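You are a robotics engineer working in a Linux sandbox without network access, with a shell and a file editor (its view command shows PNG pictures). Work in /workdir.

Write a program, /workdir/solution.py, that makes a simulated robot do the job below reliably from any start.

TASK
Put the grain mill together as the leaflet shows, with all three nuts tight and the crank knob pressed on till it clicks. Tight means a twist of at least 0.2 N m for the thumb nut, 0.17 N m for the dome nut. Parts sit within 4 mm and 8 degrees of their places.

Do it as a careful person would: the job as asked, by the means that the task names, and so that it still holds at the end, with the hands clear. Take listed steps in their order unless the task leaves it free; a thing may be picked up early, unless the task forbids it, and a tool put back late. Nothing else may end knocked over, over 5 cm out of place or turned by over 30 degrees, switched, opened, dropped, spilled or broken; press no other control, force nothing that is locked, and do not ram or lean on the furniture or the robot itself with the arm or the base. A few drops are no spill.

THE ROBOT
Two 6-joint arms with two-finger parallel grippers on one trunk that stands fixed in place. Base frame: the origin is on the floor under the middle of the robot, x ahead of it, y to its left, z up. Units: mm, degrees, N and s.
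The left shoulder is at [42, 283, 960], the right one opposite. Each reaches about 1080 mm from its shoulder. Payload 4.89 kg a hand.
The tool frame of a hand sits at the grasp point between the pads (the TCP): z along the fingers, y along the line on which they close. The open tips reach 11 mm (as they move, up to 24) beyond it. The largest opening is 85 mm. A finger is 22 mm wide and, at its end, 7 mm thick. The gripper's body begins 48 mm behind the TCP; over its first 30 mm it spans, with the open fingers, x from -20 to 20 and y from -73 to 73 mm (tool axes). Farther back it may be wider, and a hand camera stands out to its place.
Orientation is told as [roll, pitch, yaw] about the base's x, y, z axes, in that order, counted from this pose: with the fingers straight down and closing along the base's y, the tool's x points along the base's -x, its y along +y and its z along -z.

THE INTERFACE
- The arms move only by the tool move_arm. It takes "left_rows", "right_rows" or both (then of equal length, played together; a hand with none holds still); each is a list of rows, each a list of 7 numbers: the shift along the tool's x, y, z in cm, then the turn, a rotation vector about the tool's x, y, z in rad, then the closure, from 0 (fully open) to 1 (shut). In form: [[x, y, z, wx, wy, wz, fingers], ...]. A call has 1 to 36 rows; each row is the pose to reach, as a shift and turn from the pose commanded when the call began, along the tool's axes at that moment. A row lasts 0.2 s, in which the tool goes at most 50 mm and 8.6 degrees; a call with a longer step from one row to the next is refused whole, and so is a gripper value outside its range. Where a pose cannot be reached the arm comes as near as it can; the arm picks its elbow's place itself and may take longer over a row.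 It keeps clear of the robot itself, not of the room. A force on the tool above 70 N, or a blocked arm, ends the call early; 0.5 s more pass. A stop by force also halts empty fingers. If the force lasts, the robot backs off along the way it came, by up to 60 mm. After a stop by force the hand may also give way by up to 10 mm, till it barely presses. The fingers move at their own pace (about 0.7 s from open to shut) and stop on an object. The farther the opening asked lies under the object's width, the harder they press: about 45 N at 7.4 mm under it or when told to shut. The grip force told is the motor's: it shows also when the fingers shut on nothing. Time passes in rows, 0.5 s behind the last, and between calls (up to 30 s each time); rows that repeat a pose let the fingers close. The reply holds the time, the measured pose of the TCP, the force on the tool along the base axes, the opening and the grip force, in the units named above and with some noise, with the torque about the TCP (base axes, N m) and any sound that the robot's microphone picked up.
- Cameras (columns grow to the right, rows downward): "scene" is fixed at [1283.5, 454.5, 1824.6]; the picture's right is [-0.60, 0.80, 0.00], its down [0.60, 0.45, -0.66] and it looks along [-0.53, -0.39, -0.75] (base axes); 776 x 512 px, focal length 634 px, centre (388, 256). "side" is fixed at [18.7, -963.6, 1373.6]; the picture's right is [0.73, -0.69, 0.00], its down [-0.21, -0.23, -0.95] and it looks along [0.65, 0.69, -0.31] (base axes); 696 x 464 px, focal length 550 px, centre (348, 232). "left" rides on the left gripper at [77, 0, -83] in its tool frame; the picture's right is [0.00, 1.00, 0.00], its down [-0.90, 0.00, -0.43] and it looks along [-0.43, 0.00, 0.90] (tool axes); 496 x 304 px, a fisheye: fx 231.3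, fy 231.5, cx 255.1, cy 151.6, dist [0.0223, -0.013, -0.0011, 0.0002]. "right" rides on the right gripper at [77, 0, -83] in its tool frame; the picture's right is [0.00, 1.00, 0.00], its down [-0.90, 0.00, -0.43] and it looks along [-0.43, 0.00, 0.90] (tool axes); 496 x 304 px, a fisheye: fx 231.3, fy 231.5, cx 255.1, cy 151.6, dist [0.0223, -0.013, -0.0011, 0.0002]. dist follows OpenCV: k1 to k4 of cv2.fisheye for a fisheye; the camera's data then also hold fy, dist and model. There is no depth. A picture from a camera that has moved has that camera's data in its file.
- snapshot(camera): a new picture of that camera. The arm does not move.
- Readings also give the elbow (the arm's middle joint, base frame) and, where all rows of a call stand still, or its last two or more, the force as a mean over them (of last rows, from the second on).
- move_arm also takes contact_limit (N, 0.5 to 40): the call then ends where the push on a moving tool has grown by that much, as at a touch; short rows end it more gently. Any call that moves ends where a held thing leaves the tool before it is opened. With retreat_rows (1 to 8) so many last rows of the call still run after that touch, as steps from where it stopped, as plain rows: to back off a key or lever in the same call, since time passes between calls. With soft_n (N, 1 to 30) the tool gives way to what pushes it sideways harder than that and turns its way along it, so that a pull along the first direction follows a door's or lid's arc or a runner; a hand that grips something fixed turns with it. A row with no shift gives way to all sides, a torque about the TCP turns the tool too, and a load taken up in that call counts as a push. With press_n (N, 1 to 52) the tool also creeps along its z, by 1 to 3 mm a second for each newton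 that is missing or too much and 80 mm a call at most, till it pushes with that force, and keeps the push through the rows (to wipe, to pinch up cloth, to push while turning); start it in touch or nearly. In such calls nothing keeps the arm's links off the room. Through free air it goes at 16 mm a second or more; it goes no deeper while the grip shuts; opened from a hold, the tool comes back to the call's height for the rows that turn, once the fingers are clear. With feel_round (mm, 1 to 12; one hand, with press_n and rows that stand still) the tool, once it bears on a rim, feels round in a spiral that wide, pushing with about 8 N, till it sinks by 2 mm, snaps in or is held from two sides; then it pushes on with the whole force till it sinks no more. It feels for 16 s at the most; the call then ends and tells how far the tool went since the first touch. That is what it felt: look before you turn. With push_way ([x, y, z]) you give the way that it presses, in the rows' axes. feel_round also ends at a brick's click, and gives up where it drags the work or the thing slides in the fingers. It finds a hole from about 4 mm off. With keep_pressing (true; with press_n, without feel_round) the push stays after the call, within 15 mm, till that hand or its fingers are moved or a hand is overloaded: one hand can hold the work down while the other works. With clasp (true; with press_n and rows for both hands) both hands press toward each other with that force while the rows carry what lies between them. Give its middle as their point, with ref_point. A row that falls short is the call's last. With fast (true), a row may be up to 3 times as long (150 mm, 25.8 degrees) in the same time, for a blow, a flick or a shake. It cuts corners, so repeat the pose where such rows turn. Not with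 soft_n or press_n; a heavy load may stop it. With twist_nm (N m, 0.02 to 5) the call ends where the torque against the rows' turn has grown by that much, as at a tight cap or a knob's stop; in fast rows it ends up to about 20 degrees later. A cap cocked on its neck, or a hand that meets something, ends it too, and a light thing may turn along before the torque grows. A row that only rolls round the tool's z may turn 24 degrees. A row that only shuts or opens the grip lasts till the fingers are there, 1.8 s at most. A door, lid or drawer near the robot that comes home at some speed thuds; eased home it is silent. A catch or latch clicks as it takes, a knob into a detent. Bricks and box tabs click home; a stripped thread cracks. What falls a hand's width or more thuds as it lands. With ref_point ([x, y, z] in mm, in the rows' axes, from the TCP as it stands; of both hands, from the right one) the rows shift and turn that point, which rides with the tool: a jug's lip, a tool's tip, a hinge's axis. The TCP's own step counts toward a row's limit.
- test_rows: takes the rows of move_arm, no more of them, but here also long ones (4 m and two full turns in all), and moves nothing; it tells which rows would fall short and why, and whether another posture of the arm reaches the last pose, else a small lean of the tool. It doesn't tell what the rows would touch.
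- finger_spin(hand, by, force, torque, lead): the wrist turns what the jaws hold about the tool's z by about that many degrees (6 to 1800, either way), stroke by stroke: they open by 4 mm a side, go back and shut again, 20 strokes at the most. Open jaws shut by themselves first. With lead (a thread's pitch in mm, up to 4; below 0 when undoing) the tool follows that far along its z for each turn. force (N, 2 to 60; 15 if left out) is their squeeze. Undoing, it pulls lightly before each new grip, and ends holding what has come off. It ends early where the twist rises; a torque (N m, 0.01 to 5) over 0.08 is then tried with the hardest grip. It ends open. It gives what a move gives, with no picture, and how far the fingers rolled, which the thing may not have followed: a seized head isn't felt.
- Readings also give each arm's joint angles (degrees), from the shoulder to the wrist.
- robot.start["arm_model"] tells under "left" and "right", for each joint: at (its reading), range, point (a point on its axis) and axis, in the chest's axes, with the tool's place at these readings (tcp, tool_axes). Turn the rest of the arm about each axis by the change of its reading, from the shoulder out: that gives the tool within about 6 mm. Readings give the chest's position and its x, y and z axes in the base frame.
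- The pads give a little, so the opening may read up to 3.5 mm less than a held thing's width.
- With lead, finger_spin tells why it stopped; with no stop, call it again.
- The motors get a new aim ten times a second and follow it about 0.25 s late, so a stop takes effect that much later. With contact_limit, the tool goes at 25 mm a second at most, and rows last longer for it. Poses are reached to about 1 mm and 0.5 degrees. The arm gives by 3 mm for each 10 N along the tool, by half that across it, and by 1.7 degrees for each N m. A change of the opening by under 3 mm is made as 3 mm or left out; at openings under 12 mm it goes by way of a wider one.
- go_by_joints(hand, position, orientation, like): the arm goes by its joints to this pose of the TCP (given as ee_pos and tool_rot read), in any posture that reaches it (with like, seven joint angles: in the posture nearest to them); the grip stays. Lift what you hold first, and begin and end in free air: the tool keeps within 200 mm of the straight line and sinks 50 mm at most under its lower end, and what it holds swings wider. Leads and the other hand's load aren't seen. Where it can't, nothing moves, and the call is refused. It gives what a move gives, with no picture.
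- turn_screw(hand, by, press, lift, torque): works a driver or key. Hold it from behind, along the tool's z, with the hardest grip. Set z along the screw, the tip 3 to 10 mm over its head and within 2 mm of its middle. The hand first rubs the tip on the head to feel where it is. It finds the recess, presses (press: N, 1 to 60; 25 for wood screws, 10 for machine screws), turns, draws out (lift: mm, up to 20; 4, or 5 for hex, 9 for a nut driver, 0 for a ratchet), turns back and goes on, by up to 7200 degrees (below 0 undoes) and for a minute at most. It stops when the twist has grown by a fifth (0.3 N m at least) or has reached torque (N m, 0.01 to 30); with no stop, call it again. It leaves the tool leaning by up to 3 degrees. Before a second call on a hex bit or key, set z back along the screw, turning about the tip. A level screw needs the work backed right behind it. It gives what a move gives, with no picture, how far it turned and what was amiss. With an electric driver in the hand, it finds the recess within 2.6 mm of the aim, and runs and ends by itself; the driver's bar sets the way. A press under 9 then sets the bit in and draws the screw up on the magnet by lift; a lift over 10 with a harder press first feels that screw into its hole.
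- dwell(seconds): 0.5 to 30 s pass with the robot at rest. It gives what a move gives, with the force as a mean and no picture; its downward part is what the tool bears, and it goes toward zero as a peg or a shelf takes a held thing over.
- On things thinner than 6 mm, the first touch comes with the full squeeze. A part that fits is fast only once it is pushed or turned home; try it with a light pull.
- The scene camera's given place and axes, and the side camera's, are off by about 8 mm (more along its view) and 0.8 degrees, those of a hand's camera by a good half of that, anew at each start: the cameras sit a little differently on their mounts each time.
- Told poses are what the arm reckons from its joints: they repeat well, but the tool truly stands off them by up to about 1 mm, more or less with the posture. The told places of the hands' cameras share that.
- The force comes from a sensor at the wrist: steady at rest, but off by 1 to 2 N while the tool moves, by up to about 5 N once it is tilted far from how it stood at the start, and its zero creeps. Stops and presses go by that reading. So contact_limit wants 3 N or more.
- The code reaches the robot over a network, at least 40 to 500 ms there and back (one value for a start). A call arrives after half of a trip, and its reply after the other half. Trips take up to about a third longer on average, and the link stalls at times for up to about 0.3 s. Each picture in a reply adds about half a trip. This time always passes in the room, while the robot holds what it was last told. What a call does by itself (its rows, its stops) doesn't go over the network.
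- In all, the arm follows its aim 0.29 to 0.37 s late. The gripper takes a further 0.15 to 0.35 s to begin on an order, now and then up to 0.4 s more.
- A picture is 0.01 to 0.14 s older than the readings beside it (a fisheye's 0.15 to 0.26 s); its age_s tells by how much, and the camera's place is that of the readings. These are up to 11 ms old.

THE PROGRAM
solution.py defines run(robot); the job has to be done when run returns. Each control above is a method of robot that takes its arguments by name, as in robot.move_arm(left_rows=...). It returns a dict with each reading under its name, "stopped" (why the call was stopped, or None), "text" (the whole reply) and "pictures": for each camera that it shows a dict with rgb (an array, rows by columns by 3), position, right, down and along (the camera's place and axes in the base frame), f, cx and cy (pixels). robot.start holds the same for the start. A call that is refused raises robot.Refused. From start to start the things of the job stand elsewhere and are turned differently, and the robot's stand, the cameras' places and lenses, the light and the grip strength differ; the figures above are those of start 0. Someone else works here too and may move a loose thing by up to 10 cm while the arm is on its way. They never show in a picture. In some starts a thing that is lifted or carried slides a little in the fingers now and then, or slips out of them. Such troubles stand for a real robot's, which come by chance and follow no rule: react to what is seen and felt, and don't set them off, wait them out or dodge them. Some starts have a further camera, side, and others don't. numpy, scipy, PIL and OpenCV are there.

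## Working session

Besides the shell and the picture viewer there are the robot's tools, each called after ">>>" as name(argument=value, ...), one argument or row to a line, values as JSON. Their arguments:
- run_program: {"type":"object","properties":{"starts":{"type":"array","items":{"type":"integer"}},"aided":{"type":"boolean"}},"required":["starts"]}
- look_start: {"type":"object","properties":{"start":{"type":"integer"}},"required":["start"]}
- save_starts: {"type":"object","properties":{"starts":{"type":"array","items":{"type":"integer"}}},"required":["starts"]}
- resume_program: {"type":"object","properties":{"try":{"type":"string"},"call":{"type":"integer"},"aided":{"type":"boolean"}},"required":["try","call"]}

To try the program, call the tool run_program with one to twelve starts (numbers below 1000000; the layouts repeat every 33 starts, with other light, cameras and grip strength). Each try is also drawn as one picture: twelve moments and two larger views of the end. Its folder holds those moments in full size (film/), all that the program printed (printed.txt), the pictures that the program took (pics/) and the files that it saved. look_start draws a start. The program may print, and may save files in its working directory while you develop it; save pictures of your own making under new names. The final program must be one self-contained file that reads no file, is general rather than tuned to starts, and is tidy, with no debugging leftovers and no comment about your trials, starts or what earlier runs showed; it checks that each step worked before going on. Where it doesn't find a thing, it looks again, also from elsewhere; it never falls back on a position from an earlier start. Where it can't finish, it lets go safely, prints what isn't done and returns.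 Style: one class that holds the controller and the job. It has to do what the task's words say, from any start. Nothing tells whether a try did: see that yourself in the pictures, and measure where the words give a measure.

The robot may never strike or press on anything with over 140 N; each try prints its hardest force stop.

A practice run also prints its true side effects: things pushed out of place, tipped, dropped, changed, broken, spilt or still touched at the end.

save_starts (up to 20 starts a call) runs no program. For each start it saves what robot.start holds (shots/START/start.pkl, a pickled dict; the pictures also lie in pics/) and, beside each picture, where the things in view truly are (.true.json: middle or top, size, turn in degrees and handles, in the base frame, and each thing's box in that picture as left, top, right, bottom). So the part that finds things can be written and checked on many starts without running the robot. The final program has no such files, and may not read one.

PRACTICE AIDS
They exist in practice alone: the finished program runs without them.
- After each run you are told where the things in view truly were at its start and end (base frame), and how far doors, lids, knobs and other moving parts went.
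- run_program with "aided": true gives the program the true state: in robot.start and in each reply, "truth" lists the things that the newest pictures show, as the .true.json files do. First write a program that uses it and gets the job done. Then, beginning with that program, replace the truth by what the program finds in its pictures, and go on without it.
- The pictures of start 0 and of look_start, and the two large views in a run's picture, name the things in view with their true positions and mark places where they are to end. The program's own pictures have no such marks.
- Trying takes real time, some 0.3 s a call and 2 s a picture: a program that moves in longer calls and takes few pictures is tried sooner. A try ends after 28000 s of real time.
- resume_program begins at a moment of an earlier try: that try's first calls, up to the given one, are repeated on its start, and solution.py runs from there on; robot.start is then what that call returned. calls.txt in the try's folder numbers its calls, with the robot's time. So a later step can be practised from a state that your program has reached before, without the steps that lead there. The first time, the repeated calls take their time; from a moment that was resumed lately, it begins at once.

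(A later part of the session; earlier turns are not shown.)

```bash
cd /workdir; cat src/e_motion.py; cat src/b_parts.py
```

```text
class Trouble(Exception):
    """A step did not work out."""


class MillJob:
    """Controls the arms and works through the leaflet."""

    def __init__(self, robot):
        self.robot = robot
        self.state = robot.start
        self.closure = {hand: closure_for(self.opening(hand)) for hand in SIDE}
        self.aim = {hand: self.pose(hand) for hand in SIDE}
        self.aim_age = {hand: 1 for hand in SIDE}
        self.held = {hand: None for hand in SIDE}
        self.trail = {hand: [] for hand in SIDE}
        self.idle_force = {hand: 0.0 for hand in SIDE}
        self.told_mount = {hand: compose(inverse(self.pose(hand)), told_eye(robot.start["pictures"][hand])) for hand in SIDE}
        self.mount = {}
        self.parts = {name: Record(name=name, kind=KINDS[kind], look=LOOKS[kind], shape=SHAPES[kind], pose=None, seat=None,
                                   lost_at=None, perched=False, views=[], misses=[]) for name, kind in PART_KINDS.items()}
        self.body = self.parts["body"]
        self.fixtures = {}
        self.mill_lost = False
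        self.leeway = 0
        self.undone = []

    # ------------------------------------------------------------ readings and moves

    def command(self, control, **arguments):
        """Makes a call and tells why it was stopped; a held part that is gone is trouble."""
        self.state = getattr(self.robot, control)(**arguments)
        for hand, hold in self.held.items():
            if hold and self.opening(hand) < hold.width - min(hold.width / 2, 9):
                hold.part.pose, hold.part.lost_at, hold.part.views = None, self.held_pose(hand)[0], []
                self.held[hand] = None
                for each in SIDE:
                    self.track_aim(each)
                raise Trouble(f"the {hold.part.name} slipped out of the fingers")
        return self.state["stopped"]

    def pose(self, hand):
        angles = self.state[hand + "_tool_rot"]
        return vec(*self.state[hand + "_ee_pos"]), Rotation.from_euler("xyz", angles, degrees=True).as_matrix() @ DOWN

    def opening(self, hand):
        return self.state[hand + "_opening"]

    def force(self, hand):
        return vec(*self.state[hand + "_force"])

    def wrist(self, hand):
        return arm_posture(hand, self.aim[hand]).roll

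    def held_pose(self, hand):
        return compose(self.pose(hand), self.held[hand].pose)

    def track_aim(self, hand, aim=None):
        """Keeps the pose that a hand is told to hold, from which its next rows count.

        The joints stick a little, so the readings scatter round that pose and are averaged into it."""
        position, matrix = self.pose(hand)
        if aim is None or self.miss(hand, aim) > 3:
            self.aim[hand], self.aim_age[hand] = (position, matrix), 1
            return False
        self.aim_age[hand] = min(self.aim_age[hand] + 1, 5)
        gain = 1 / self.aim_age[hand]
        self.aim[hand] = aim[0] + gain * (position - aim[0]), aim[1] @ turn(gain * turn_of(aim[1].T @ matrix))
        return True

    def play(self, paths, **options):
        """Sends each hand along its stack of poses, a row for each; tells why it was stopped."""
        done, total = 0, len(next(iter(paths.values()))[0])
        while done < total:
            rows = {}
            for hand, (positions, matrices) in paths.items():
                shift, matrix = compose(inverse(self.aim[hand]), (positions[done:done + 36], matrices[done:done + 36]))
                rows[hand] = np.column_stack([shift / 10, np.radians(turn_of(matrix)),
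                                              np.full(len(shift), self.closure[hand])])
            if any(np.linalg.norm(row[0, :3]) > 4.95 or np.linalg.norm(row[0, 3:6]) > 0.149 for row in rows.values()):
                return "fell short"
            wide = np.max([np.linalg.norm(row[:, 3:6], axis=1) for row in rows.values()], axis=0) > 2.9
            count = int(wide.argmax()) if wide.any() else len(wide)
            stopped = self.command("move_arm", **{hand + "_rows": row[:count].tolist() for hand, row in rows.items()},
                                   **options)
            done += count
            for hand, (positions, matrices) in paths.items():
                last = done - 1
                if stopped:
                    last = np.linalg.norm(positions - self.pose(hand)[0], axis=1).argmin()
                    way = unit(positions[-1] - self.aim[hand][0])
                    self.track_aim(hand, (positions[last] + way * (way @ (self.pose(hand)[0] - positions[last])),
                                          matrices[last]))
                else:
                    self.track_aim(hand, (positions[last], matrices[last]))
            if stopped:
                return stopped
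        return None

    @staticmethod
    def paced(ways, rest):
        """Turns ways (positions, matrices, mm per row) into rows that start and end gently."""
        clocks = {}
        for hand, (positions, matrices, pace) in ways.items():
            angles = np.linalg.norm(turn_of(np.swapaxes(matrices[:-1], 1, 2) @ matrices[1:]), axis=1)
            costs = np.maximum(np.linalg.norm(np.diff(positions, axis=0), axis=1) / pace, angles / 7.5)
            clocks[hand] = np.append(0, np.cumsum(costs + 1e-6))
        longest = max(clock[-1] for clock in clocks.values())
        if longest < 1:
            speeds = [1] + [0] * rest
        else:
            speeds = [0.5] + [1] * int(np.ceil(longest - 1.2)) + [0.5, 0.2] + [0] * rest
        share = np.cumsum(speeds) / np.sum(speeds)
        paths = {}
        for hand, (positions, matrices, _) in ways.items():
            place = np.interp(share * clocks[hand][-1], clocks[hand], np.arange(len(positions)))
            index = np.minimum(place.astype(int), len(positions) - 2)
            part = (place - index)[:, None]
            step = turn_of(np.swapaxes(matrices[index], 1, 2) @ matrices[index + 1])
            paths[hand] = (positions[index] + part * (positions[index + 1] - positions[index]),
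                           matrices[index] @ turn(part * step))
        return paths

    def glide(self, goals, pace=25.0, rest=1, **options):
        """Moves the hands on straight lines, at pace mm per row."""
        ways = {hand: (np.array([self.aim[hand][0], goal[0]]), np.array([self.aim[hand][1], goal[1]]), pace)
                for hand, goal in goals.items()}
        return self.play(self.paced(ways, rest), **options)

    def shift(self, hand, by, pace=25.0, **options):
        position, matrix = self.aim[hand]
        return self.glide({hand: (position + by, matrix)}, pace, **options)

    def miss(self, hand, goal):
        position, matrix = self.pose(hand)
        return np.linalg.norm(position - goal[0]) + np.linalg.norm(turn_of(matrix.T @ goal[1]))

    def settle(self, hand, goal):
        """Takes out what a long move leaves between a hand and its goal."""
        if self.miss(hand, goal) > 1.4:
            self.glide({hand: goal}, 10)

    def set_jaws(self, hands, opening):
        self.closure.update({hand: closure_for(opening) for hand in hands})
        self.command("move_arm", **{hand + "_rows": [[0] * 6 + [self.closure[hand]]] * 2 for hand in hands})

    def roll(self, hand, angle, step, pitch=0.0, **options):
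        """Rolls the tool about its z, by step degrees a row, following a thread of this pitch."""
        angles = np.linspace(0, angle, int(abs(angle) / step) + 2)[1:]
        rows = [[0, 0, pitch * each / 3600, 0, 0, np.radians(each), self.closure[hand]] for each in angles]
        stopped = self.command("move_arm", **{hand + "_rows": rows}, **options)
        self.track_aim(hand)
        return stopped

    def press(self, hand, force, rows, **options):
        """Pushes straight down with a steady force."""
        self.bear_along(hand, force, (np.array([self.aim[hand][0]] * rows), np.array([self.aim[hand][1]] * rows)), **options)

    def bear_along(self, hand, force, poses, **options):
        """Follows level poses while pushing straight down; the wrist's sensor reads some force in free air, too."""
        self.play({hand: poses}, press_n=float(np.clip(force + self.idle_force[hand], 1, 52)),
                  push_way=(-self.aim[hand][1].T @ UP).tolist(), **options)
        self.aim[hand] = raised(self.aim[hand], self.pose(hand)[0][2] - self.aim[hand][0][2])

    # ------------------------------------------------------------ free travel

    def blocks(self, without=()):
        """Everything that stands in the hands' way."""
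        held = [hold.part.name for hold in self.held.values() if hold]
        blocks = [COUNTER_BLOCK] + [each for name, pose in self.fixtures.items() for each in part_blocks(FIXTURES[name], pose)]
        for part in self.parts.values():
            if part.pose is not None and part.name not in held and part.name not in without:
                blocks += part_blocks(part.kind, part.pose)
        return np.array(blocks)

    def tool_balls(self, hand):
        """The gripper as it is now, and what it holds."""
        hold = self.held[hand]
        balls = gripper_balls(np.clip(self.opening(hand), 0, FULL_OPENING))
        if hold:
            return np.vstack([balls, np.column_stack([carried(hold.pose, hold.part.kind.balls[:, :3]),
                                                      hold.part.kind.balls[:, 3]])])
        return np.vstack([balls, gripper_balls(FULL_OPENING * (1 - self.closure[hand]))])

    def leg(self, hand, start, goal):
        """A way from pose to pose over everything between, upright at both ends; None if out of reach."""
        (yaw, tilt), (end_yaw, end_tilt) = split_turn(start[1] @ DOWN), split_turn(goal[1] @ DOWN)
        blocks, balls = self.blocks(), self.tool_balls(hand)
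        length = np.linalg.norm((goal[0] - start[0])[:2])
        for spin in sorted(wrap(end_yaw - yaw) + vec(0, 360, -360), key=abs):
            effort = length + 2 * abs(spin) + 2 * np.linalg.norm(end_tilt - tilt)
            share = np.linspace(0, 1, int(effort / 10) + 2)
            matrices = turn(tilt + np.outer(share, end_tilt - tilt)) @ rot_z(yaw + share * spin) @ DOWN
            positions = start[0] + np.outer(share, goal[0] - start[0])
            roll = arm_posture(hand, (positions, matrices)).roll
            if abs(np.diff(roll)).max() > 90:
                continue
            centres, radii = hand_balls(hand, (positions, matrices), balls)
            for margin in (28, 18, 10, 5):
                heights = positions[:, 2] + np.maximum(lift_needed(blocks, centres, radii + margin), 0)
                heights = (heights - effort * abs(share[:, None] - share)).max(1)
                heights = np.minimum(np.maximum.accumulate(heights), np.maximum.accumulate(heights[::-1])[::-1])
                way = np.column_stack([positions[:, :2], heights])
                if reach_margin(hand, (way, matrices)).min() > min(reach_margin(hand, start), 0) - 3:
                    pace = np.concatenate([[22], np.full(len(share) - 1, 42 if margin > 15 else 20), [22]])
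                    return np.vstack([start[0], way, goal[0]]), np.concatenate([[start[1]], matrices, [goal[1]]]), pace
        return None

    def route(self, hand, goal):
        """A way to the goal: direct, or else by a pose that the hand came from or by a neutral one."""
        way = self.leg(hand, self.aim[hand], goal)
        for via in [*self.trail[hand][:-3:-1], (vec(520, 120 * SIDE[hand], 1200), DOWN)]:
            first = way is None and self.leg(hand, self.aim[hand], via)
            second = first and self.leg(hand, via, goal)
            if second:
                way = [np.concatenate([a, b[skip:]]) for a, b, skip in zip(first, second, (1, 1, 0))]
        return way

    def travel(self, goals, rest=1):
        """Brings the hands to their goals through free air."""
        for _ in range(3):
            ways = {hand: self.route(hand, goal) for hand, goal in goals.items()}
            if any(way is None for way in ways.values()):
                raise Trouble("no free way to a pose")
            for hand in goals:
                self.trail[hand].append(self.aim[hand])
            stopped = self.play(self.paced(ways, rest))
            if stopped and stopped != "fell short" and "left the tool" not in stopped:
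                raise Trouble("stopped on the way: " + stopped)
            if all(self.miss(hand, goal) < 9 for hand, goal in goals.items()):
                return
        raise Trouble("a pose was not reached")

    def park(self, hand):
        if self.miss(hand, PARKED[hand]) > 30:
            self.travel({hand: PARKED[hand]}, rest=0)

    # ------------------------------------------------------------ planning grips

    def room(self, hand, poses, openings, blocks):
        """Least distance between the gripper and the blocks; the tips may come 4 mm nearer."""
        balls = [gripper_balls(opening) for opening in openings]
        for ball in balls:
            ball[:12, 3] -= 4
        centres, radii = hand_balls(hand, poses, np.vstack(balls))
        blocks = blocks[block_offsets(blocks, poses[0].mean(0))[0] < 330]
        return np.concatenate([gaps(blocks, centres[k:k + 64], radii).min(-1) for k in range(0, len(centres), 64)])

    def rate(self, hand, poses, openings, blocks, rise, allowed=True, leeway=0):
        """Scores tool poses by the room round the gripper and the reach up to rise over them."""
        reach = np.minimum(reach_margin(hand, poses), reach_margin(hand, raised(poses, rise)))
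        score = np.full(len(reach), -np.inf)
        fine = (reach > 0) & (abs(poses[1][:, 2, 1]) < 0.45) & (poses[1][:, 2, 2] < 0.1) & allowed
        if fine.any():
            room = self.room(hand, (poses[0][fine], poses[1][fine]), openings, blocks) + leeway
            score[fine] = np.where(room > 2, 7 - 60 / np.clip(room, 1, 12) - 120 / np.minimum(reach[fine] + 10, 60), -np.inf)
        return score

    def seat_of(self, step):
        return compose(self.parts[step.on].pose, step.seat)

    def plan_grip(self, part, goals, rise, grips):
        """The best hand, grip and goal to take a part from where it lies, coming in from rise over the goal."""
        kind, best = part.kind, None
        blocks = self.blocks(without=[part.name])
        pose = levelled(part.pose) if kind.round else part.pose
        starts = spun([pose, compose(pose, (kind.height * UP, DOWN))] if kind.reversible else [pose], kind.spins)
        for grip, hand, play in product(sorted(grips, key=lambda grip: grip.cost), SIDE, (kind.play, 7)):
            cost = grip.cost + (kind.play - play) / 2
            if best and best.score > -cost:
                continue
            takes, puts = compose(starts, grip.pose), compose(raised(goals, grip.drop), grip.pose)
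            take = self.rate(hand, takes, (grip.width, grip.width + play), blocks, 50, leeway=self.leeway) - strain(takes[1])
            if take.max() == -np.inf:
                continue
            for matrix in part.misses:
                take -= 15 * (np.einsum("nij,ij->n", takes[1], matrix) > 2.8)
            put = self.rate(hand, puts, (grip.width, grip.width + 8), blocks, rise)
            roll = arm_posture(hand, takes).roll[:, None], arm_posture(hand, puts).roll
            score = take[:, None] + put - cost - (abs(roll[0] - roll[1]) + abs(roll[0]) / 2) / 120
            i, j = np.unravel_index(score.argmax(), score.shape)
            if score[i, j] > (best.score if best else -np.inf):
                best = Record(part=part, score=score[i, j], hand=hand, grip=grip, play=play,
                              start=(starts[0][i], starts[1][i]), goal=(goals[0][j], goals[1][j]))
        return best

    def plan_step(self, part):
        step = STEPS[part.name]
        return self.plan_grip(part, spun([self.seat_of(step)], part.kind.fits), step.rise + 2, part.kind.grips)

    def free_places(self, part):
        """A few flat places near a part with much room round them."""
        board, blocks = self.fixtures["small board"][0], self.blocks(without=[part.name])
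        spots = board + np.stack(np.meshgrid(np.arange(-70, 41, 10), np.arange(-240, 800, 10), [0]), -1).reshape(-1, 3)
        ring = spots[:, None] + circle(min(part.shape.size / 2 + 12, 45), 0, 8)
        floors = np.where(block_offsets(blocks, ring)[0] < 0, blocks[:, -1], 0).max(-1)
        spots[:, 2] = floors.max(1)
        room = np.where(blocks[:, -1] > spots[:, 2:] + 0.1, block_offsets(blocks, spots)[0], 99).min(1) - part.shape.size / 2
        fine = (spots[:, 2] < MAT + 2) & (np.ptp(floors, axis=1) < 1) & (room > 12)
        score = np.where(fine, np.minimum(room, 45) - np.linalg.norm(spots - part.pose[0], axis=1) / 25, -np.inf)
        places = []
        while len(places) < 3 and score.max() > -np.inf:
            places.append(spots[score.argmax()])
            score[np.linalg.norm(spots - places[-1], axis=1) < 90] = -np.inf
        return places

    def plan_move(self, part):
        """A grip that takes a part to a free place, upright or else lying, from where it can go to its seat."""
        kind, places, step = part.kind, self.free_places(part), STEPS[part.name]
        due = step.on == "body" or self.parts[step.on].seat is not None
        attitudes = [([np.eye(3)], kind.spins)] if kind.round else [(yaws(30), [0])]
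        if kind.round and kind.spare_grips:
            attitudes.append((yaws(45, 271, 90) @ rot_y(90), (0, 180)))
        for matrices, spins in attitudes:
            goals = [(place + resting_offset(part.shape, matrix), matrix) for place in places for matrix in matrices]
            goals = [goal for goal in goals if not due or self.plan_step(Record(**{**vars(part), "pose": goal}))]
            plan = goals and self.plan_grip(part, spun(goals, spins), 40, [*kind.grips, *kind.spare_grips])
            if plan:
                return plan
        return None


# ---------------------------------------------------------------- the parts
# A part's frame has its origin under its middle, z up as it sits in the mill.

def side_grips(width, floors, leans, rim=-9, walls=(0,), shift=0.0, along=(0,), yaws=(0,), cost=0):
    """Grips across a part, or on its wall, with the pads' lowest corner at one of the floors.

    What stands round the seat reaches up to rim, so from a lower grip the part has to drop home.
    A shift toward the hand keeps the pads off the ground where the part lies on its side."""
    grips = []
    for (rank, floor), lean, wall, x, yaw in product(enumerate(floors), leans, walls, along, yaws):
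        matrix = rot_z(yaw) @ rot_y(lean) @ DOWN
        focus = rot_z(yaw) @ vec(shift * np.sign(lean), wall, floor + 11 * (abs(matrix[2, 0]) + abs(matrix[2, 2])))
        grips.append(Record(pose=(focus + rot_z(yaws[0])[:, 0] * x - matrix[:, 2] * (tip_reach(width) - 11), matrix), width=width,
                            drop=max(rim + 1.5 - floor, 0), cost=cost + abs(lean) / 15 + 2 * rank + shift / 2))
    return grips


def lying_grips(width, length):
    """More grips on a round part that lies on its side: on its two ends, or across it from its foot."""
    matrices = [np.column_stack([(0, side, 0), (0, 0, side), (1, 0, 0)]) for side in (1.0, -1.0)]
    ends = [Record(pose=(vec(width / 4 - tip_reach(length), 0, length / 2), matrix), width=length, drop=0, cost=3)
            for matrix in matrices]
    return ends + side_grips(width, [max(length - 27, length / 2 - 15)], (110, 125, -110, -125), shift=width / 5, cost=-5)


def round_kind(radius, height, width, grips, hollow=0, play=14, reversible=False, spare_grips=()):
    size = min(radius / 2, 6)
    rings = [circle(radius - size, z, int(radius / size * 3)) for z in (size, height - size)]
    balls = np.column_stack([np.vstack(rings), np.full(2 * len(rings[0]), size * 1.2)])
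    spins = np.arange(0.0, 360, 15)
    return Record(width=width, play=play, grips=grips, spins=spins, fits=spins, balls=balls, height=height,
                  spare_grips=[*lying_grips(width, height), *spare_grips] if radius < 20 else [],
                  solids=[box((0, 0, 0), (0, 0, height), radius, hollow)], round=True, reversible=reversible)


def box(low, high, radius=0, hollow=0):
    low, high = vec(*low), vec(*high)
    return Record(centre=(low + high) / 2, half=(high - low) / 2, radius=radius, hollow=hollow)


def boxy_kind(solids, width, grips, spins, play=14, fits=None, spare_grips=()):
    balls = []
    for solid in solids:
        axes = [np.linspace(-half, half, int(half / 10) + 2) if half else [0] for half in solid.half]
        points = np.stack(np.meshgrid(*axes), -1).reshape(-1, 3)
        balls += [(*(solid.centre + point), solid.radius + 1) for point in points]
    return Record(width=width, play=play, grips=grips, spins=vec(*spins), fits=vec(*fits or spins), balls=np.array(balls),
                  spare_grips=spare_grips, solids=solids, round=False, reversible=False,
                  height=max(solid.centre[2] + solid.half[2] for solid in solids))


def part_blocks(kind, pose):
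    blocks = []
    for solid in kind.solids:
        centre, axis = carried(pose, solid.centre[None])[0], pose[1][:, 2]
        top = centre[2] + abs(pose[1][2]) @ solid.half + solid.radius * np.linalg.norm(axis[:2])
        along = pose[1][:, 0] if solid.half[0] else axis
        yaw = np.degrees(np.arctan2(along[1], along[0]))
        half = abs(rot_z(-yaw) @ pose[1])[:2] @ solid.half
        if solid.radius and abs(axis[2]) < 0.5:
            blocks.append(block(centre, top, half + vec(abs(axis[2]), 1) * solid.radius, yaw))
        else:
            blocks.append(block(centre, top, half, yaw, solid.radius, solid.hollow))
    return blocks


POST = 62.0
POST_GRIP = 172.0
PIN = 90.0
SQUARE = (0, 90, 180, 270)
LEANS = (0, -15, 15, -25, 30, 45, 60)
STEEP = (45, -45, 60, 35, 75, 90)
KINDS = {
    "body": boxy_kind([box((-72, -72, 0), (72, 72, 75), 3)] + [box((x, 0, 75), (x, 0, 197), 4) for x in (-POST, POST)],
                      8, [], [0]),
    "bed stone": round_kind(35, 20, 70, side_grips(70, [4, 9], LEANS), play=15),
    "spring": round_kind(12, 20, 23, side_grips(23, [10], LEANS, 20) + side_grips(23, [6], STEEP, 20, shift=5.5),
                         reversible=True),
    "runner stone": round_kind(35, 22, 70, side_grips(70, [4, 9], LEANS), play=15),
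    "spindle": boxy_kind([box((0, 0, 0), (0, 0, 177), 5.5)], 10, side_grips(10, [128], (0, -30, 30, -45, 45, 60)),
                         SQUARE, play=24),
    "feed cone": round_kind(15, 22, 30, side_grips(30, [2], (-20, -25, -30, 30, 45, 60)) + side_grips(30, [1], STEEP, shift=3)),
    "casing": round_kind(50, 50, 10, side_grips(10, [41], (-45, -30, 30, 45, 60), 42, (-45, 45)), 40, play=14),
    "hopper": round_kind(54, 57, 5, side_grips(5, [44.5], (-45, -30, -20, 20, 30, 45), walls=(-53, 53)), 50, play=12),
    "bridge": boxy_kind([box((-62, 0, 0), (62, 0, 10), 13)], 26,
                        side_grips(26, [1.5], (0, -15, 15), along=(-31, 31), yaws=(0, 180))
                        + side_grips(26, [-2, 1], (-45, -30, 30, 45), along=(-15, 0, 15), yaws=(0, 180)), (0, 180)),
    "thumb nut": round_kind(13, 15, 25.5, side_grips(25.5, [3, 0], LEANS) + side_grips(25.5, [0], STEEP, shift=4.5)),
    "bushing": round_kind(12, 19, 23, side_grips(23, [9], LEANS, 9) + side_grips(23, [4.5], STEEP, 9, shift=5.5)),
    "collar": round_kind(10, 20, 19.5, side_grips(19.5, [4, 9], LEANS) + side_grips(19.5, [2], STEEP, shift=7),
                         reversible=True),
    "crank": boxy_kind([box((0, 0, 0), (PIN, 0, 8), 11), box((PIN, 0, 8), (PIN, 0, 30), 4)], 22,
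                       side_grips(22, [-1.5, 1], (0, -15, 15, -30, 30, -45, 45), along=(30, 45), yaws=(0, 180))
                       + side_grips(22, [0], (0, -30, 30), along=(23, 62), yaws=(0, 180), cost=4), (0,), fits=SQUARE,
                       spare_grips=side_grips(8, [11], (0, -25, 25), along=(PIN,), yaws=SQUARE)),
    "dome nut": round_kind(12, 21, 23.5, side_grips(23.5, [3, 0], LEANS) + side_grips(23.5, [-1], STEEP, shift=5.5)),
    "knob": round_kind(15, 47, 30, side_grips(30, [23], LEANS) + side_grips(30, [20], STEEP, shift=3),
                       spare_grips=side_grips(21, [-2], (90, -90), shift=7, cost=-3)),
    "tray": boxy_kind([box((-48, -46.5, 0), (48, 76.5, 40)), box((-56, -56.5, 0), (56, -46.5, 46)),
                       box((0, -69, 0), (0, -60, 31), 8)], 5,
                      side_grips(5, [11], (0, -15, 15, -30, 30), walls=(-45.6, 45.6), along=(-12,), yaws=(90, -90)),
                      (0,), play=20),
}
PART_KINDS = {name: name for name in KINDS if name != "thumb nut"}
PART_KINDS.update({"first thumb nut": "thumb nut", "second thumb nut": "thumb nut"})

# What else stands there: its place from the small board's middle, and the room that it takes up.
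FIXTURES = {
    "small board": Record(place=vec(0, 0, 0), solids=[
        box((-88, -103, 0), (88, 103, 8), 12), box((-25, -38, 0), (-25, -38, 20), 4),
        box((-43, 27, 0), (-39, 102, 18), 3), box((32, 27, 0), (36, 102, 18), 3)]),
    "long board": Record(place=vec(10, 570, 0), solids=[
        box((-88, -218, 0), (88, 218, 8), 12), box((45, -70, 0), (75, -40, 38))]),
    "scale": Record(place=vec(140, 5, 0), solids=[
        box((13, -69, 0), (200, 69, 21), 15), box((24, -53, 0), (24, -53, 30), 12),
        box((6, 415, 0), (260, 900, 48)), box((35, 260, 0), (260, 900, 150))]),
    "sponge": Record(place=vec(180, 185, 0), solids=[box((-48, -33, 0), (48, 33, 34))]),
    "leaflet": Record(place=vec(12, -121, 0), solids=[
        box((back - 4, -432, 0), (200, 5, 1.54 * back + 16)) for back in range(0, 170, 10)]),
}


def step(name, on, seat, gates, mouth=None, around=40, keyed=False, rise=None):
    """A step of the leaflet: the part goes to a seat on another, through narrow places at these heights over it.

    It comes in from rise over the seat, which is measured by what shows around its mouth.
    A keyed part has a square at its last narrow place."""
    return Record(name=name, on=on, seat=placed(*seat), gates=vec(*gates), around=around, keyed=keyed,
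                  mouth=vec(*mouth or (0, 0, KINDS[on].height)), rise=rise or max(gates) + 8)


STEPS = {each.name: each for each in [
    step("bed stone", "body", (0, 0, 75), (8,), (0, 0, 75), 110),
    step("spring", "bed stone", (0, 0, 0), (20,)),
    step("runner stone", "body", (0, 0, 95), (8,), (0, 0, 75), 110),
    step("spindle", "runner stone", (0, 0, -37), (59, 18), keyed=True),
    step("feed cone", "spindle", (0, 0, 59), (118, 104, 96)),
    step("casing", "body", (0, 0, 75), (42,), (0, 0, 75), 110, rise=170),
    step("hopper", "casing", (0, 0, 43), (18, 7), around=55, rise=127),
    step("bridge", "body", (0, 0, 175), (60, 22, 6), around=75),
    step("first thumb nut", "body", (POST, 0, 192.5), (4.5,), (POST, 0, 197)),
    step("second thumb nut", "body", (-POST, 0, 192.5), (4.5,), (-POST, 0, 197)),
    step("bushing", "spindle", (0, 0, 118), (59, 45, 37, 9)),
    step("collar", "spindle", (0, 0, 137), (40, 26, 18)),
    step("crank", "spindle", (0, 0, 157), (20, 6), keyed=True),
    step("dome nut", "spindle", (0, 0, 171.3), (5.7,)),
    step("knob", "crank", (PIN, 0, 10), (20,), (PIN, 0, 30)),
    step("tray", "body", (0, -84, 11.4), (0,), (0, -75, 40), 90),
]}

# A nut's pitch, its height when down, the twist that it needs and the one that it gets, a shift that its thread
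# does not give way to, and the opening and height at which fingertips bear on its top.
THUMB_THREAD = Record(pitch=1.25, home=185, tight=0.2, twist=0.25, shake=2.5, opening=11, bearing=15)
THREADS = {"first thumb nut": THUMB_THREAD, "second thumb nut": THUMB_THREAD,
           "dome nut": Record(pitch=1.0, home=223, tight=0.17, twist=0.22, shake=4, opening=0, bearing=21)}
TRAY_HOME = -27.0
```

```bash
cd /workdir; cat src/d_search.py src/d_fit.py src/x_dev.py
```

```text
# ---------------------------------------------------------------- searching

PAINTS = {
    "wood": [(240, 213, 168), (217, 182, 126), (190, 143, 90), (140, 95, 55)],
    "grey stone": [(186, 180, 175), (150, 145, 140)],
    "pale stone": [(236, 223, 205), (220, 202, 178)],
    "steel": [(232, 230, 227), (185, 181, 176), (145, 140, 133)],
    "red": [(208, 143, 133), (191, 103, 97), (172, 62, 56), (120, 38, 33)],
    "brass": [(253, 253, 210), (248, 235, 115), (247, 239, 188), (222, 199, 110), (185, 148, 62), (138, 100, 35), (100, 70, 20)],
    "copper": [(241, 216, 175), (221, 175, 119), (193, 129, 80), (150, 85, 48), (98, 46, 19)],
    "black": [(85, 83, 85), (60, 59, 60), (40, 39, 39), (20, 19, 19)],
    "white": [(238, 238, 236), (215, 212, 207), (180, 177, 172)],
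    "green": [(110, 150, 105), (84, 131, 87), (55, 95, 55)],
    "felt": [(135, 135, 138), (105, 105, 108), (80, 80, 82)],
    "granite": [(120, 100, 85), (88, 74, 63), (55, 47, 42), (40, 31, 25)],
}


def paint_tables():
    """For each paint, how surely each of 32 x 32 x 32 colours is that paint rather than the ground."""
    def tone(rgb):
        red, green, blue = np.moveaxis(np.log(np.asarray(rgb) + 8.0), -1, 0)
        return np.stack([(red + green + blue) / 0.66, (red - green) / 0.065, (green - blue) / 0.09], -1)

    cube = tone(np.moveaxis(np.mgrid[4:256:8, 4:256:8, 4:256:8], 0, -1).reshape(-1, 1, 3))
    likely = {paint: ((1 + ((cube - tone(colours)) ** 2).sum(-1) / 6) ** -4).max(1) for paint, colours in PAINTS.items()}
    return {paint: (own / (own + 0.04 + likely["granite"] + likely["felt"] * (paint != "felt"))).astype(np.float32)
            for paint, own in likely.items()}


PAINT_TABLES = paint_tables()


def develop(view, mount, balls=None):
    """Adds the camera's true place and the maps that searching and fitting need to a view."""
    view.eye = compose(view.tool, mount)
    view.clear = clear_of(view, mount, gripper_balls(view.opening) if balls is None else balls)
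    view.vacant, view.maps = view.clear.copy(), {}
    view.shade = np.sqrt(view.rgb + 10)
    view.colours = ((blur(view.rgb, 0.6) // 8) @ [1024, 32, 1]).astype(np.int16)
    dy, dx = np.gradient(blur(view.shade, 0.6), axis=(0, 1))
    energy = (dx * dx + dy * dy).sum(-1) + 0.5 ** 2
    view.grain = np.dstack([(dy * dy - dx * dx).sum(-1), -2 * (dx * dy).sum(-1)]) / energy[..., None]
    return view


def paint_map(view, paint):
    if paint not in view.maps:
        view.maps[paint] = PAINT_TABLES[paint][view.colours] * view.vacant
    return view.maps[paint]


def soft_grain(view, sigma):
    if sigma not in view.maps:
        view.maps[sigma] = blur(view.grain * view.vacant[..., None], sigma) * max(sigma / 1.2, 1)
    return view.maps[sigma]


def lit_skin(shape, matrices, eyes):
    """Which skin points face upward and show, for each turn and eye (in the shape's frame)."""
    points = np.broadcast_to(shape.skin[:, 0] + 0.3 * shape.skin[:, 1], (len(eyes), len(shape.skin), 3))
    return (matrices[:, 2] @ shape.skin[:, 1].T > 0.4) & ~hidden(shape, points, eyes)


def paint_score(shape, pose, sights):
    """How well the shape's upper faces have their paints in the views."""
    total = count = 0
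    for view, eye in sights:
        lit = lit_skin(shape, pose[1][None], seen_from(pose, eye[0])[None])[0]
        for paint in set(shape.paints[lit]):
            pixels = to_pixels(view.lens, eye, carried(pose, shape.skin[lit & (shape.paints == paint), 0]))[None]
            clear = sample(view.clear, pixels, cv2.INTER_NEAREST) > 0
            total += PAINT_TABLES[paint][sample(view.colours, pixels, cv2.INTER_NEAREST)[clear]].sum()
            count += clear.sum()
    return total / (count + 1)


def match_score(shape, pose, sights):
    return edge_score(shape, pose, sights) * (0.3 + 0.7 * paint_score(shape, pose, sights))


def best_sights(views, spot, size, blocks, count=4):
    """The nearest views in which the spot's surroundings show."""
    ring = spot + np.vstack([circle(size / 2, 0, 8), [0, 0, 0]])
    rated = []
    for view in views:
        shown = sample(view.clear, to_pixels(view.lens, view.eye, ring)[None], cv2.INTER_NEAREST).mean()
        distance = np.linalg.norm(view.eye[0] - spot)
        line = spot + np.outer(np.arange(size / 2 + 15, distance, 5), unit(view.eye[0] - spot))
        covered = len(line) and (gaps(blocks, line, 0) < 0).sum() > 2
        if shown > 0.4 and not covered and view.eye[0][2] - spot[2] > 0.45 * distance:
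            rated.append((distance / shown, len(rated), view))
    return [(view, view.eye) for _, _, view in sorted(rated)[:count]]


def blank_out(mask, view, shape, pose):
    """Clears what a thing covers from a mask of the view."""
    for piece in shape.pieces:
        pixels = to_pixels(view.lens, view.eye, carried(pose, piece.rim))
        pixels = pixels[np.linalg.norm(pixels - view.lens.centre, axis=1) < 400].astype(np.int32)
        if len(pixels) > 2:
            hull = cv2.convexHull(pixels)
            cv2.fillConvexPoly(mask, hull, 0)
            cv2.polylines(mask, [hull], True, 0, 4)


def account_for(views, shape, pose):
    """Takes a thing that has been found out of what is left to search in the views."""
    for view in views:
        view.maps = {}
        blank_out(view.vacant, view, shape, pose)


def floors_near(look, spot, scene, reach):
    """What a thing may stand on round a spot: its usual floors, then the tops of the mill."""
    aside = block_offsets(scene.ground, spot)[0]
    return [look.floors] + [[top] for top in sorted(set(scene.ground[aside < reach / 2, -1].round())) if top > COUNTER + 60]


def scan(shape, spot, matrices, floors, sights, reach):
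    """The best place round the spot for each turn of the shape as it rests on one of the floors, best first."""
    step = np.clip(shape.size / 20, 2, 6)
    offsets = step * np.arange(-(reach // step), reach // step + 1)
    shifts = np.stack(np.meshgrid(offsets, offsets, vec(*floors) - floors[0]), -1).reshape(-1, 3).astype(np.float32)
    origins = spot - matrices @ shape.centre
    origins[:, 2] = floors[0] - (matrices[:, 2] @ shape.cloud.T).min(1)
    edges, paints = np.zeros((2, len(matrices), len(shifts)))

    def spread_out(view, eye, points, chosen):
        turns, picks = np.nonzero(chosen & (np.cumsum(chosen, 1) % (chosen.sum(1, keepdims=True) // 50 + 1) == 0))
        places = origins[turns] + apply(matrices[turns], points[turns, picks])
        pixels = to_pixels(view.lens, eye, places)
        slopes = np.stack([to_pixels(view.lens, eye, places + axis) - pixels for axis in np.eye(3)], 1)
        share = turns == np.arange(len(matrices))[:, None]
        table = pixels[:, None].astype(np.float32) + shifts @ slopes.astype(np.float32)
        return turns, picks, slopes, table, (share / (share.sum(1, keepdims=True) + 3)).astype(np.float32)

    for view, eye in sights:
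        eyes = apply(np.swapaxes(matrices, 1, 2), eye[0] - origins)
        points, directions, shown = outline(shape, eyes)
        turns, picks, slopes, table, share = spread_out(view, eye, points, shown)
        du, dv = unit(np.einsum("ni,nij->nj", apply(matrices[turns], directions[turns, picks]), slopes)).T
        sigma = 0.45 * step * view.lens.focal[0] / np.linalg.norm(eye[0] - spot)
        grain = sample(soft_grain(view, round(2 * sigma + 0.5) / 2), table)
        edges += (share * (du * du - dv * dv)) @ grain[..., 0] + (share * 2 * du * dv) @ grain[..., 1]
        points = np.broadcast_to(shape.skin[:, 0], (len(eyes), len(shape.skin), 3))
        turns, picks, slopes, table, share = spread_out(view, eye, points, lit_skin(shape, matrices, eyes))
        for paint in set(shape.paints[picks]):
            own = shape.paints[picks] == paint
            paints += share[:, own] @ sample(paint_map(view, paint), table[own], cv2.INTER_NEAREST)
    scores = edges / len(sights) * (0.3 + 0.7 * paints / len(sights))
    return [(scores[k].max(), (origins[k] + shifts[scores[k].argmax()], matrices[k])) for k in np.argsort(-scores.max(1))]


def leanings(*sets):
    """Turns of a round part: for each tilt, so many directions."""
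    return turn(np.vstack([circle(tilt, 0, count) for tilt, count in sets]))


def sweep(look, zone, views, scene, count):
    """The likeliest places of a thing in a zone (low and high corner), from a rough scan of its tiles."""
    reach = np.clip(look.shape.size, 26, 45)
    axes = [spaced(vec(low), vec(high), 1.9 * reach)[:, 0] for low, high in zip(*zone)]
    hits, spots = [], []
    for x, y in np.stack(np.meshgrid(*axes), -1).reshape(-1, 2):
        floors = [np.mean(floors) for floors in floors_near(look, vec(x, y, 0), scene, reach)]
        spot = vec(x, y, max(floors) + look.shape.centre[2])
        sights = best_sights(views, spot, 1.5 * reach, scene.screens, 3)
        if sights:
            hits += scan(look.shape, spot, look.few_turns, floors, sights, reach)[:3]
    for _, pose in sorted(hits, key=lambda hit: -hit[0]):
        spot = pose[0] + pose[1] @ look.shape.centre
        if all(np.linalg.norm((spot - other)[:2]) > look.reach for other in spots):
            spots.append(spot)
    return spots[:count]


def refit(look, pose, sights, scene, spread=2.0, upright=None):
    """Fits a thing that rests on the ground and scores it; it stands upright more likely, and never tilts just a little."""
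    shape = look.shape
    upright = slant(pose[1]) < 1 if upright is None else upright
    if upright or not look.tips:
        matrix = rot_z(yaw_of(pose[1]))
        upright, pose = True, (pose[0] + (pose[1] - matrix) @ shape.centre, matrix)
    pose = fit(shape, pose, sights, LEVEL if upright else LOOSE, ground=scene.ground if look.rests else None,
               spreads=(spread, 2.5, 2, 1.5, 1, 1))
    afloat = hover_height(shape, pose, scene.ground) if look.rests else 0
    likely = 1 if upright else 0.92 if slant(pose[1]) > 300 / shape.size else 0.75
    score = match_score(shape, pose, sights) * likely * (0.5 + 0.5 / (1 + (afloat / 4) ** 2))
    return Record(score=score, pose=pose, centre=pose[0] + pose[1] @ shape.centre, sights=sights)


def search(look, spots, views, scene, reach=None, depth=4):
    """Fits of a thing round the spots, best first; depth tells how many of its turns are fitted at each."""
    shape, rough = look.shape, []
    for spot in spots:
        sights = best_sights(views, spot, min(shape.size, 120), scene.screens, look.sights)
        if sights:
            floors = np.concatenate(floors_near(look, spot, scene, look.reach))
            found = scan(shape, spot, look.turns, floors, sights[:look.sights - 1], reach or look.reach)
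            upright = [hit for hit in found[depth:] if slant(hit[1][1]) < 1][:1]
            rough += [(score * (1 - 0.1 * rank), pose, sights) for rank, (score, pose) in enumerate(upright + found[:depth])]
    fits = [refit(look, pose, sights, scene, np.clip(shape.size / 35, 2, 5))
            for _, pose, sights in sorted(rough, key=lambda entry: -entry[0])[:depth + 11]]
    fits.sort(key=lambda found: -found.score)
    fits += [refit(look, found.pose, found.sights, scene, 2.5, upright) for found in fits[:3] for upright in (False, True)
             if not upright or 1 < slant(found.pose[1]) < 25]
    return sorted(fits, key=lambda found: -found.score)


def in_doubt(fits, reversible):
    """Whether a fit that lies quite another way is nearly as good as the best."""
    cosines = [found.pose[1][:, 2] @ fits[0].pose[1][:, 2] for found in fits if found.score > 0.85 * fits[0].score]
    return min(np.abs(cosines) if reversible else cosines) < 0.93


def assign(candidates):
    """Gives each named thing one of its fits, no two at one place, so that the scores add up best."""
    places = []
    for found in sorted((found for fits in candidates.values() for found in fits), key=lambda found: -found.score):
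        near = [k for k, place in enumerate(places) if np.linalg.norm((place - found.centre)[:2]) < 16]
        found.place = near[0] if near else len(places)
        places += [] if near else [found.centre]
    names = list(candidates)
    best = {(name, found.place): found for name in names for found in candidates[name][::-1]}
    scores = np.array([[best[name, k].score if (name, k) in best else 0 for k in range(len(places) + 1)] for name in names])
    gains = np.maximum(scores - 0.15, scores / 20) ** 1.5
    return {names[i]: best[names[i], k] for i, k in zip(*linear_sum_assignment(-gains)) if gains[i, k] > 0}


def new_look(name, turns, few_turns, floors=(COUNTER, MAT), reach=None, rests=True, least=0.25):
    """How to search for a thing: the turns to try closely and roughly, what it may stand on, and the least score."""
    shape = SHAPES[name]
    return Record(shape=shape, least=LEAST_SCORES.get(name, least), turns=turns, few_turns=few_turns, floors=floors,
                  rests=rests, tips=slant(turns).max() > 1, reach=reach or max(shape.size / 5, 8),
                  sights=6 if shape.size > 200 else 4)


def yaws(step, end=360, start=0):
    return rot_z(np.arange(start, end, step))


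LEAST_SCORES = {"spring": 0.17, "thumb nut": 0.19, "spindle": 0.15, "dome nut": 0.21}
SNUG = (0.1, 0.1, 0.12, 0.4, 0.4, 0.4)
FIRM = (0.5, 0.5, 0.03, 0.05, 0.05, 0.05)
LEVEL = (10, 10, 0.5, 0.3, 0.3, 10)
LOOSE = (8, 8, 1, 20, 20, 30)
TUMBLED = leanings((0, 1), (15, 6), (28, 10), (45, 12), (68, 12), (90, 24), (112, 12), (180, 1))
FEW_TUMBLED = leanings((0, 1), (30, 5), (90, 8))
TIPPED = leanings((0, 1), (12, 8), (24, 12))
FEW_TIPPED = leanings((0, 1), (15, 4))
LOOKS = {
    "body": new_look("body", yaws(6), yaws(10, 90), [COUNTER]),
    "tray": new_look("tray", np.vstack([yaws(6), yaws(12) @ rot_y(2)]), yaws(10, 180)),
    "bridge": new_look("bridge", np.vstack([yaws(6, 180), yaws(12) @ rot_y(5)]), yaws(10, 180), (COUNTER, MAT, MAT + 10)),
    "crank": new_look("crank", np.vstack([yaws(8) @ tip for tip in turn([(0, 0, 0), (0, 9, 0), (0, -9, 0), (23, 0, 0), (-23, 0, 0)])]),
                      yaws(12, 180), (COUNTER, MAT, MAT + 10)),
    "spindle": new_look("spindle", yaws(360), yaws(360), [MAT], 20, rests=False),
    "knob": new_look("knob", TUMBLED, leanings((0, 1), (85, 12))),
    **{name: new_look(name, TIPPED, FEW_TIPPED) for name in ("bed stone", "runner stone", "casing", "hopper")},
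    **{name: new_look(name, TUMBLED, FEW_TUMBLED)
       for name in ("spring", "feed cone", "thumb nut", "bushing", "collar", "dome nut")},
    **{name: new_look(name, yaws(3, 19, -18), yaws(5, 11, -10), [COUNTER], 40, rests=False) for name in FIXTURES},
}
FALLEN_LOOKS = {name: new_look(name, np.vstack([TIPPED, leanings((40, 16), (tilt, 24))]),
                               np.vstack([FEW_TIPPED, leanings((tilt, 8))]), least=0.17)
                for name, tilt in (("bed stone", 90), ("runner stone", 90), ("casing", 90), ("hopper", 56))}
LOOKALIKES = [("spring", "collar", "dome nut"), ("bed stone", "runner stone"), ("thumb nut", "bushing")]
BIG_PARTS = ("tray", "hopper", "casing", "runner stone", "bed stone")
LONG_PARTS = ("bridge", "crank", "knob")
SMALL_PARTS = ("spring", "feed cone", "first thumb nut", "second thumb nut", "bushing", "collar", "dome nut")


def sights_of(views):
    return [(view, view.eye) for view in views]


def front_signs(view, pose):
    """Whether the face at the body's front has lettering along its top, and is dark below; None if it does not show."""
    x, z = np.meshgrid(np.arange(-36.0, 37), np.arange(38.0, 69))
    pixels = to_pixels(view.lens, view.eye, carried(pose, np.stack([x, np.full_like(x, -75), z], -1)))
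    if sample(view.clear, pixels, cv2.INTER_NEAREST).mean() < 0.95:
        return None
    grey = sample(view.rgb, pixels).mean(-1)
    band = np.log(grey[-8:].mean(0) + 5)
    return np.std(band - cv2.blur(band[None], (11, 1))[0]) > 0.03, grey[:13].mean() < 0.73 * grey[-11:].mean()


# ---------------------------------------------------------------- fitting shapes to views

PROBES = np.arange(-10, 11) / 2
FAINT = 0.35


def edge_matches(shape, pose, view, eye, spread):
    """For each edge point that shows: its place, its normal per pixel, the picture's edge's offset and strength."""
    points, directions, shown = outline(shape, seen_from(pose, eye[0])[None])
    points, directions = carried(pose, points[shown]), directions[shown] @ pose[1].T
    whole = len(points)
    if whole:
        clear = sample(view.clear, to_pixels(view.lens, eye, points)[None], cv2.INTER_NEAREST)[0] > 0
        points, directions = points[clear], directions[clear]
    if len(points) < 4:
        return None
    rays = points - eye[0]
    pixel = np.linalg.norm(rays, axis=1, keepdims=True) / view.lens.focal[0]
    normals = unit(np.cross(rays, directions))
    probes = points[:, None] + (normals * pixel)[:, None] * PROBES[:, None] * max(spread / 2, 1)
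    along = (unit(np.cross(normals, rays)) * pixel)[:, None]
    before, middle, after = (sample(view.shade, to_pixels(view.lens, eye, probes + k * along), cv2.INTER_CUBIC)
                             for k in (-1, 0, 1))
    colours = (before + middle + after) / 3
    slope = np.linalg.norm(colours[:, 2:] - colours[:, :-2], axis=-1)
    drift = np.linalg.norm(after - before, axis=-1)[:, 2:-2] / 2
    left, peak, right = slope[:, :-2], slope[:, 1:-1], slope[:, 2:]
    offsets = (PROBES[2:-2] + (right - left) / 4 / np.maximum(2 * peak - left - right, 1e-6)) * max(spread / 2, 1)
    strength = np.where((peak >= left) & (peak > right), peak ** 2 / (peak ** 2 + 3 * drift ** 2 + FAINT ** 2), 0)
    best = (strength * peak ** 0.3 * np.exp(-0.5 * (offsets / spread) ** 2)).argmax(1)[:, None]
    offsets, strength = (np.take_along_axis(a, best, 1)[:, 0] for a in (offsets, strength))
    return Record(points=points, normals=normals / pixel, offsets=np.where(strength > 0, offsets, 0), strength=strength,
                  share=len(points) / whole)


def hover_height(shape, pose, ground):
    """How far a shape floats over the ground's blocks; below zero, how far it is sunk into them."""
    aside, above = block_offsets(ground, carried(pose, shape.cloud))
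    return np.clip(0, above[aside < 1.5].min(), above[aside < -1.5].min())


def resting_offset(shape, matrix):
    """Where a shape's origin is, from a spot on the ground, when it rests on that spot turned so."""
    return np.append(-(matrix @ shape.centre)[:2], -(shape.cloud @ matrix[2]).min())


def fit(shape, pose, sights, slack, anchor=None, ground=None, spreads=(2.5, 2, 1.5, 1, 1)):
    """Moves a shape till its edges lie on those of the views, given as pairs (view, eye).

    Slack tells how far (3 shifts, 3 turns) the pose may stray from the anchor, or from resting on the ground."""
    anchor = anchor or pose
    centre, matrix = pose[0] + pose[1] @ shape.centre, pose[1]
    home = anchor[0] + anchor[1] @ shape.centre
    stiffness = np.diag(1 / vec(*slack) ** 2)
    for spread in spreads:
        matches = [edge_matches(shape, (centre - matrix @ shape.centre, matrix), view, eye, spread) for view, eye in sights]
        matches = [match for match in matches if match]
        if not matches:
            break
        rows = np.vstack([np.hstack([m.normals, np.radians(np.cross(m.points - centre, m.normals))]) for m in matches])
        offsets = np.concatenate([m.offsets for m in matches])
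        trust = np.concatenate([m.strength * min(1, 50 / len(m.points)) for m in matches]) / 0.4 ** 2
        if ground is not None:
            home[2] = centre[2] - hover_height(shape, (centre - matrix @ shape.centre, matrix), ground)
        pull = stiffness @ np.append(home - centre, turn_of(anchor[1] @ matrix.T))
        step = np.zeros(6)
        for width in (spread, spread / 1.5, spread / 2):
            weighted = rows.T * trust / (1 + ((offsets - rows @ step) / width) ** 2)
            step = np.linalg.solve(weighted @ rows + stiffness, weighted @ offsets + pull)
        centre, matrix = centre + step[:3], turn(step[3:]) @ matrix
    return centre - matrix @ shape.centre, matrix


def edge_score(shape, pose, sights):
    """The share of a shape's edges that the views bear out."""
    matches = [m for m in (edge_matches(shape, pose, view, eye, 1) for view, eye in sights) if m]
    return (sum(m.share * np.mean(m.strength * np.exp(-0.5 * (m.offsets / 0.7) ** 2)) for m in matches)
            / (sum(m.share for m in matches) + 0.1))


def edges_in_view(shape, pose, sights):
    return sum(len(m.points) for m in (edge_matches(shape, pose, view, eye, 1) for view, eye in sights) if m)


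# ======================= DEV ONLY =======================
import pickle, time, os, traceback
TRUTH_NAMES = {'mill body':'body','mill spring':'spring','mill spindle':'spindle','stone casing':'casing','grain hopper':'hopper','mill bridge':'bridge','bronze bushing':'bushing','nylon collar':'collar','mill crank':'crank','flour tray':'tray','crank knob':'knob'}
def r1(v,d=1): return np.round(np.asarray(v,float),d).tolist()
class Dev(MillJob):
    calls=0; out=None; trace=[]; metas=[]; seen={}; piece=0; saved=0; depth=0
    def __init__(self, robot, closure=None):
        if 'left_ee_pos' not in robot.start or robot.start.get('time_s',1)>0:
            st=dict(robot.dwell(seconds=.5)); st['pictures']={h:robot.snapshot(camera=h)['pictures'][h] for h in SIDE}; self.calls=3
            class Proxy:
                start=st
                def __getattr__(s,k): return getattr(real,k)
            real,robot=robot,Proxy()
        super().__init__(robot); self.closure.update(closure or {})
    def note(self,*a):
        if Dev.out is None: Dev.out=open('log.txt','w')
        print(f"#{self.calls} t{self.state['time_s']:.0f}",*a,file=Dev.out,flush=True)
    def command(self, control, **a):
        try:
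            return super().command(control, **a)
        except self.robot.Refused as e:
            self.note('REFUSED',e); raise
        finally:
            self.calls+=1; s=self.state
            self.trace.append((self.calls,control,a,{k:v for k,v in s.items() if k not in('pictures','truth')}))
            hs=[h for h in SIDE if h+'_rows' in a]; opts={k:v for k,v in a.items() if 'rows' not in k and k!='push_way'}
            ex=self.extra()
            if opts or s['stopped'] or ex:
                for h in hs:
                    where=seen_from(self.body.pose,self.held_pose(h)[0] if self.held[h] else self.pose(h)[0]) if self.body.pose else self.pose(h)[0]
                    self.note('    ',h[0],opts,r1(where),'F',r1(s[h+'_force']),'Mz',s[h+'_moment'][2],'op',s[h+'_opening'],s[h+'_grasp_force'],'q',round(s[h+'_joint angles'][-1]),(s['stopped'] or '').split(';')[0].replace('stopped in row','STOP').replace(' hand): the force on the tool changed by as much as was asked',')')[:90],ex)
    def extra(self):
        return ' | '.join(l for l in self.state['text'].split('\n') if l.strip() and not any(l.startswith(k) for k in('time','left','right','chest','stopped')))[:200]
    def truth(self, r):
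        out={}
        for t in r['truth'] if isinstance(r['truth'],list) else r['truth']['things']:
            n=TRUTH_NAMES.get(t['name'],t['name'])
            if n=='thumb nut': n='second thumb nut' if 'first thumb nut' in out else 'first thumb nut'
            out[n]=t
        return out
    def snapshot(self, hand):
        r=self.robot.snapshot(camera=hand); self.calls+=1; picture=r['pictures'][hand]
        v=new_view(picture, compose(told_eye(picture), inverse(self.told_mount[hand])), self.opening(hand))
        T=self.truth(r) if r.get('truth') else {}; self.seen.update(T); v.call=self.calls; h=self.held[hand]
        self.metas.append(dict(call=self.calls,hand=hand,lens=v.lens,tool=v.tool,opening=v.opening,truth=T,mount=self.mount.get(hand),piece=self.piece,
                               held=h and (h.part.name,h.pose),poses={n:(p.pose,p.seat) for n,p in self.parts.items()}))
        return v
    def err(self,name,pose):
        ts=[t for n,t in self.seen.items() if PART_KINDS.get(n)==PART_KINDS[name]]
        if not ts or pose is None: return ''
        c=point_of(pose,self.parts[name].shape.centre); t=min(ts,key=lambda t:np.linalg.norm(vec(*t['centre'])-c))
        return f"err {r1(c-t['centre'])} tilt {slant(pose[1]):.0f}/{t['tilt']} yaw {yaw_of(pose[1]):.0f}/{t['yaw']:.0f}"
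    def gauge(self, hold, view, mount):
        old=hold.gripped; super().gauge(hold,view,mount); c=hold.part.shape.centre
        self.note('  gauge' if hold.gripped is old else '  gauge SLID',r1(point_of(hold.pose,c)-point_of(old,c)),r1(turn_of(hold.pose[1]@old[1].T)),f'{hold.score:.2f}',self.err(hold.part.name,compose(view.tool,hold.pose)))
    def confirm(self, part, hand):
        ok=super().confirm(part,hand)
        self.note(' confirm',part.name,ok,len(part.views),f'{match_score(part.shape,part.pose,sights_of(part.views)):.2f}',self.err(part.name,part.pose)); return ok
    def hunt(self, part, attempt):
        super().hunt(part,attempt); self.note(' HUNT',part.name,attempt,self.err(part.name,part.pose))
    def reach_for(self, part, planner):
        p=super().reach_for(part,planner)
        self.note(' plan',planner.__name__,*(p and (p.hand,f'{p.score:.1f} cost {p.grip.cost:.1f} play {p.play} tilt {slant(compose(p.start,p.grip.pose)[1]@DOWN):.0f} drop {p.grip.drop}',self.err(part.name,part.pose)) or ['NONE'])); return p
    def hang_mill(self,pose):
        a=dict(self.aim); t=time.process_time(); super().hang_mill(pose)
        self.note('  hang',[r1(self.aim[h][0]-a[h][0]) for h in SIDE],f'{time.process_time()-t:.0f}s',self.err('body',pose))
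    def is_caught(self,hand,shake):
        r=super().is_caught(hand,shake); a,b=[t[3] for t in self.trace[-3:-1]]
        self.note('  caught',r,r1(np.linalg.norm(vec(*a[hand+'_ee_pos'])-b[hand+'_ee_pos'])),'of',2*shake,'dF',r1(vec(*a[hand+'_force'])-b[hand+'_force'])); return r
    def press_tight(self,hand,nut):
        r=super().press_tight(hand,nut); self.note('  felt',nut.name,round(r,2)); return r
    def still_there(self,plan):
        r=super().still_there(plan)
        if not r: self.note('  NOT THERE')
        return r
    def measure(self, part, views, slack, focus=None, spread=3, start=None):
        f=super().measure(part,views,slack,focus,spread,start)
        if spread==3 and (start is None or part is self.body or slack[0]==2.5):
            d=compose(inverse(part.pose),f.pose); self.note('  meas',part.name,'focus' if focus else '',len(views),f'{f.score:.2f}',r1(d[0]),r1(turn_of(d[1])),self.err(part.name,f.pose))
        return f
    def measure_spin(self, part, *a):
        super().measure_spin(part,*a); self.note(' spin',part.name,round(yaw_of(part.seat[1]),1),self.err(part.name,part.pose))
    def take_stock(self):
        super().take_stock()
        for n,p in self.parts.items(): self.note(' stock',n,p.pose is not None and r1(p.pose[0],0),self.err(n,p.pose))
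    def come_clear(self):
        self.note('!!!! CLEAR',traceback.format_exc(limit=0).strip()[-150:]); super().come_clear()
    def attempt(self, action, *a):
        self.note('==',self.piece,action.__name__,*a,f'cpu {time.process_time():.0f}')
        super().attempt(action,*a); self.piece+=1; self.save()
    def save(self):
        d={k:v for k,v in self.__dict__.items() if k not in('robot','state','parts','body','held')}
        d['poses']={n:(p.pose,p.seat) for n,p in self.parts.items()}
        pickle.dump(d,open(f'state_{self.piece}.pkl','wb')); self.note('   saved',self.piece,'at call',self.calls)
    def load(self, run, piece):
        import glob
        d=pickle.load(open(glob.glob(f'/workdir/runs/{run}*')[0]+f'/state_{piece}.pkl','rb'))
        for n,(pose,seat) in d.pop('poses').items(): self.parts[n].pose,self.parts[n].seat=pose,seat
        self.__dict__.update(d); self.skip=piece
    skip=0; until=99
    def pieces(self): return super().pieces()[self.skip:self.until]
    def dump(self):
        pickle.dump(self.metas,open('metas.pkl','wb')); pickle.dump(self.trace,open('trace.pkl','wb'))
```

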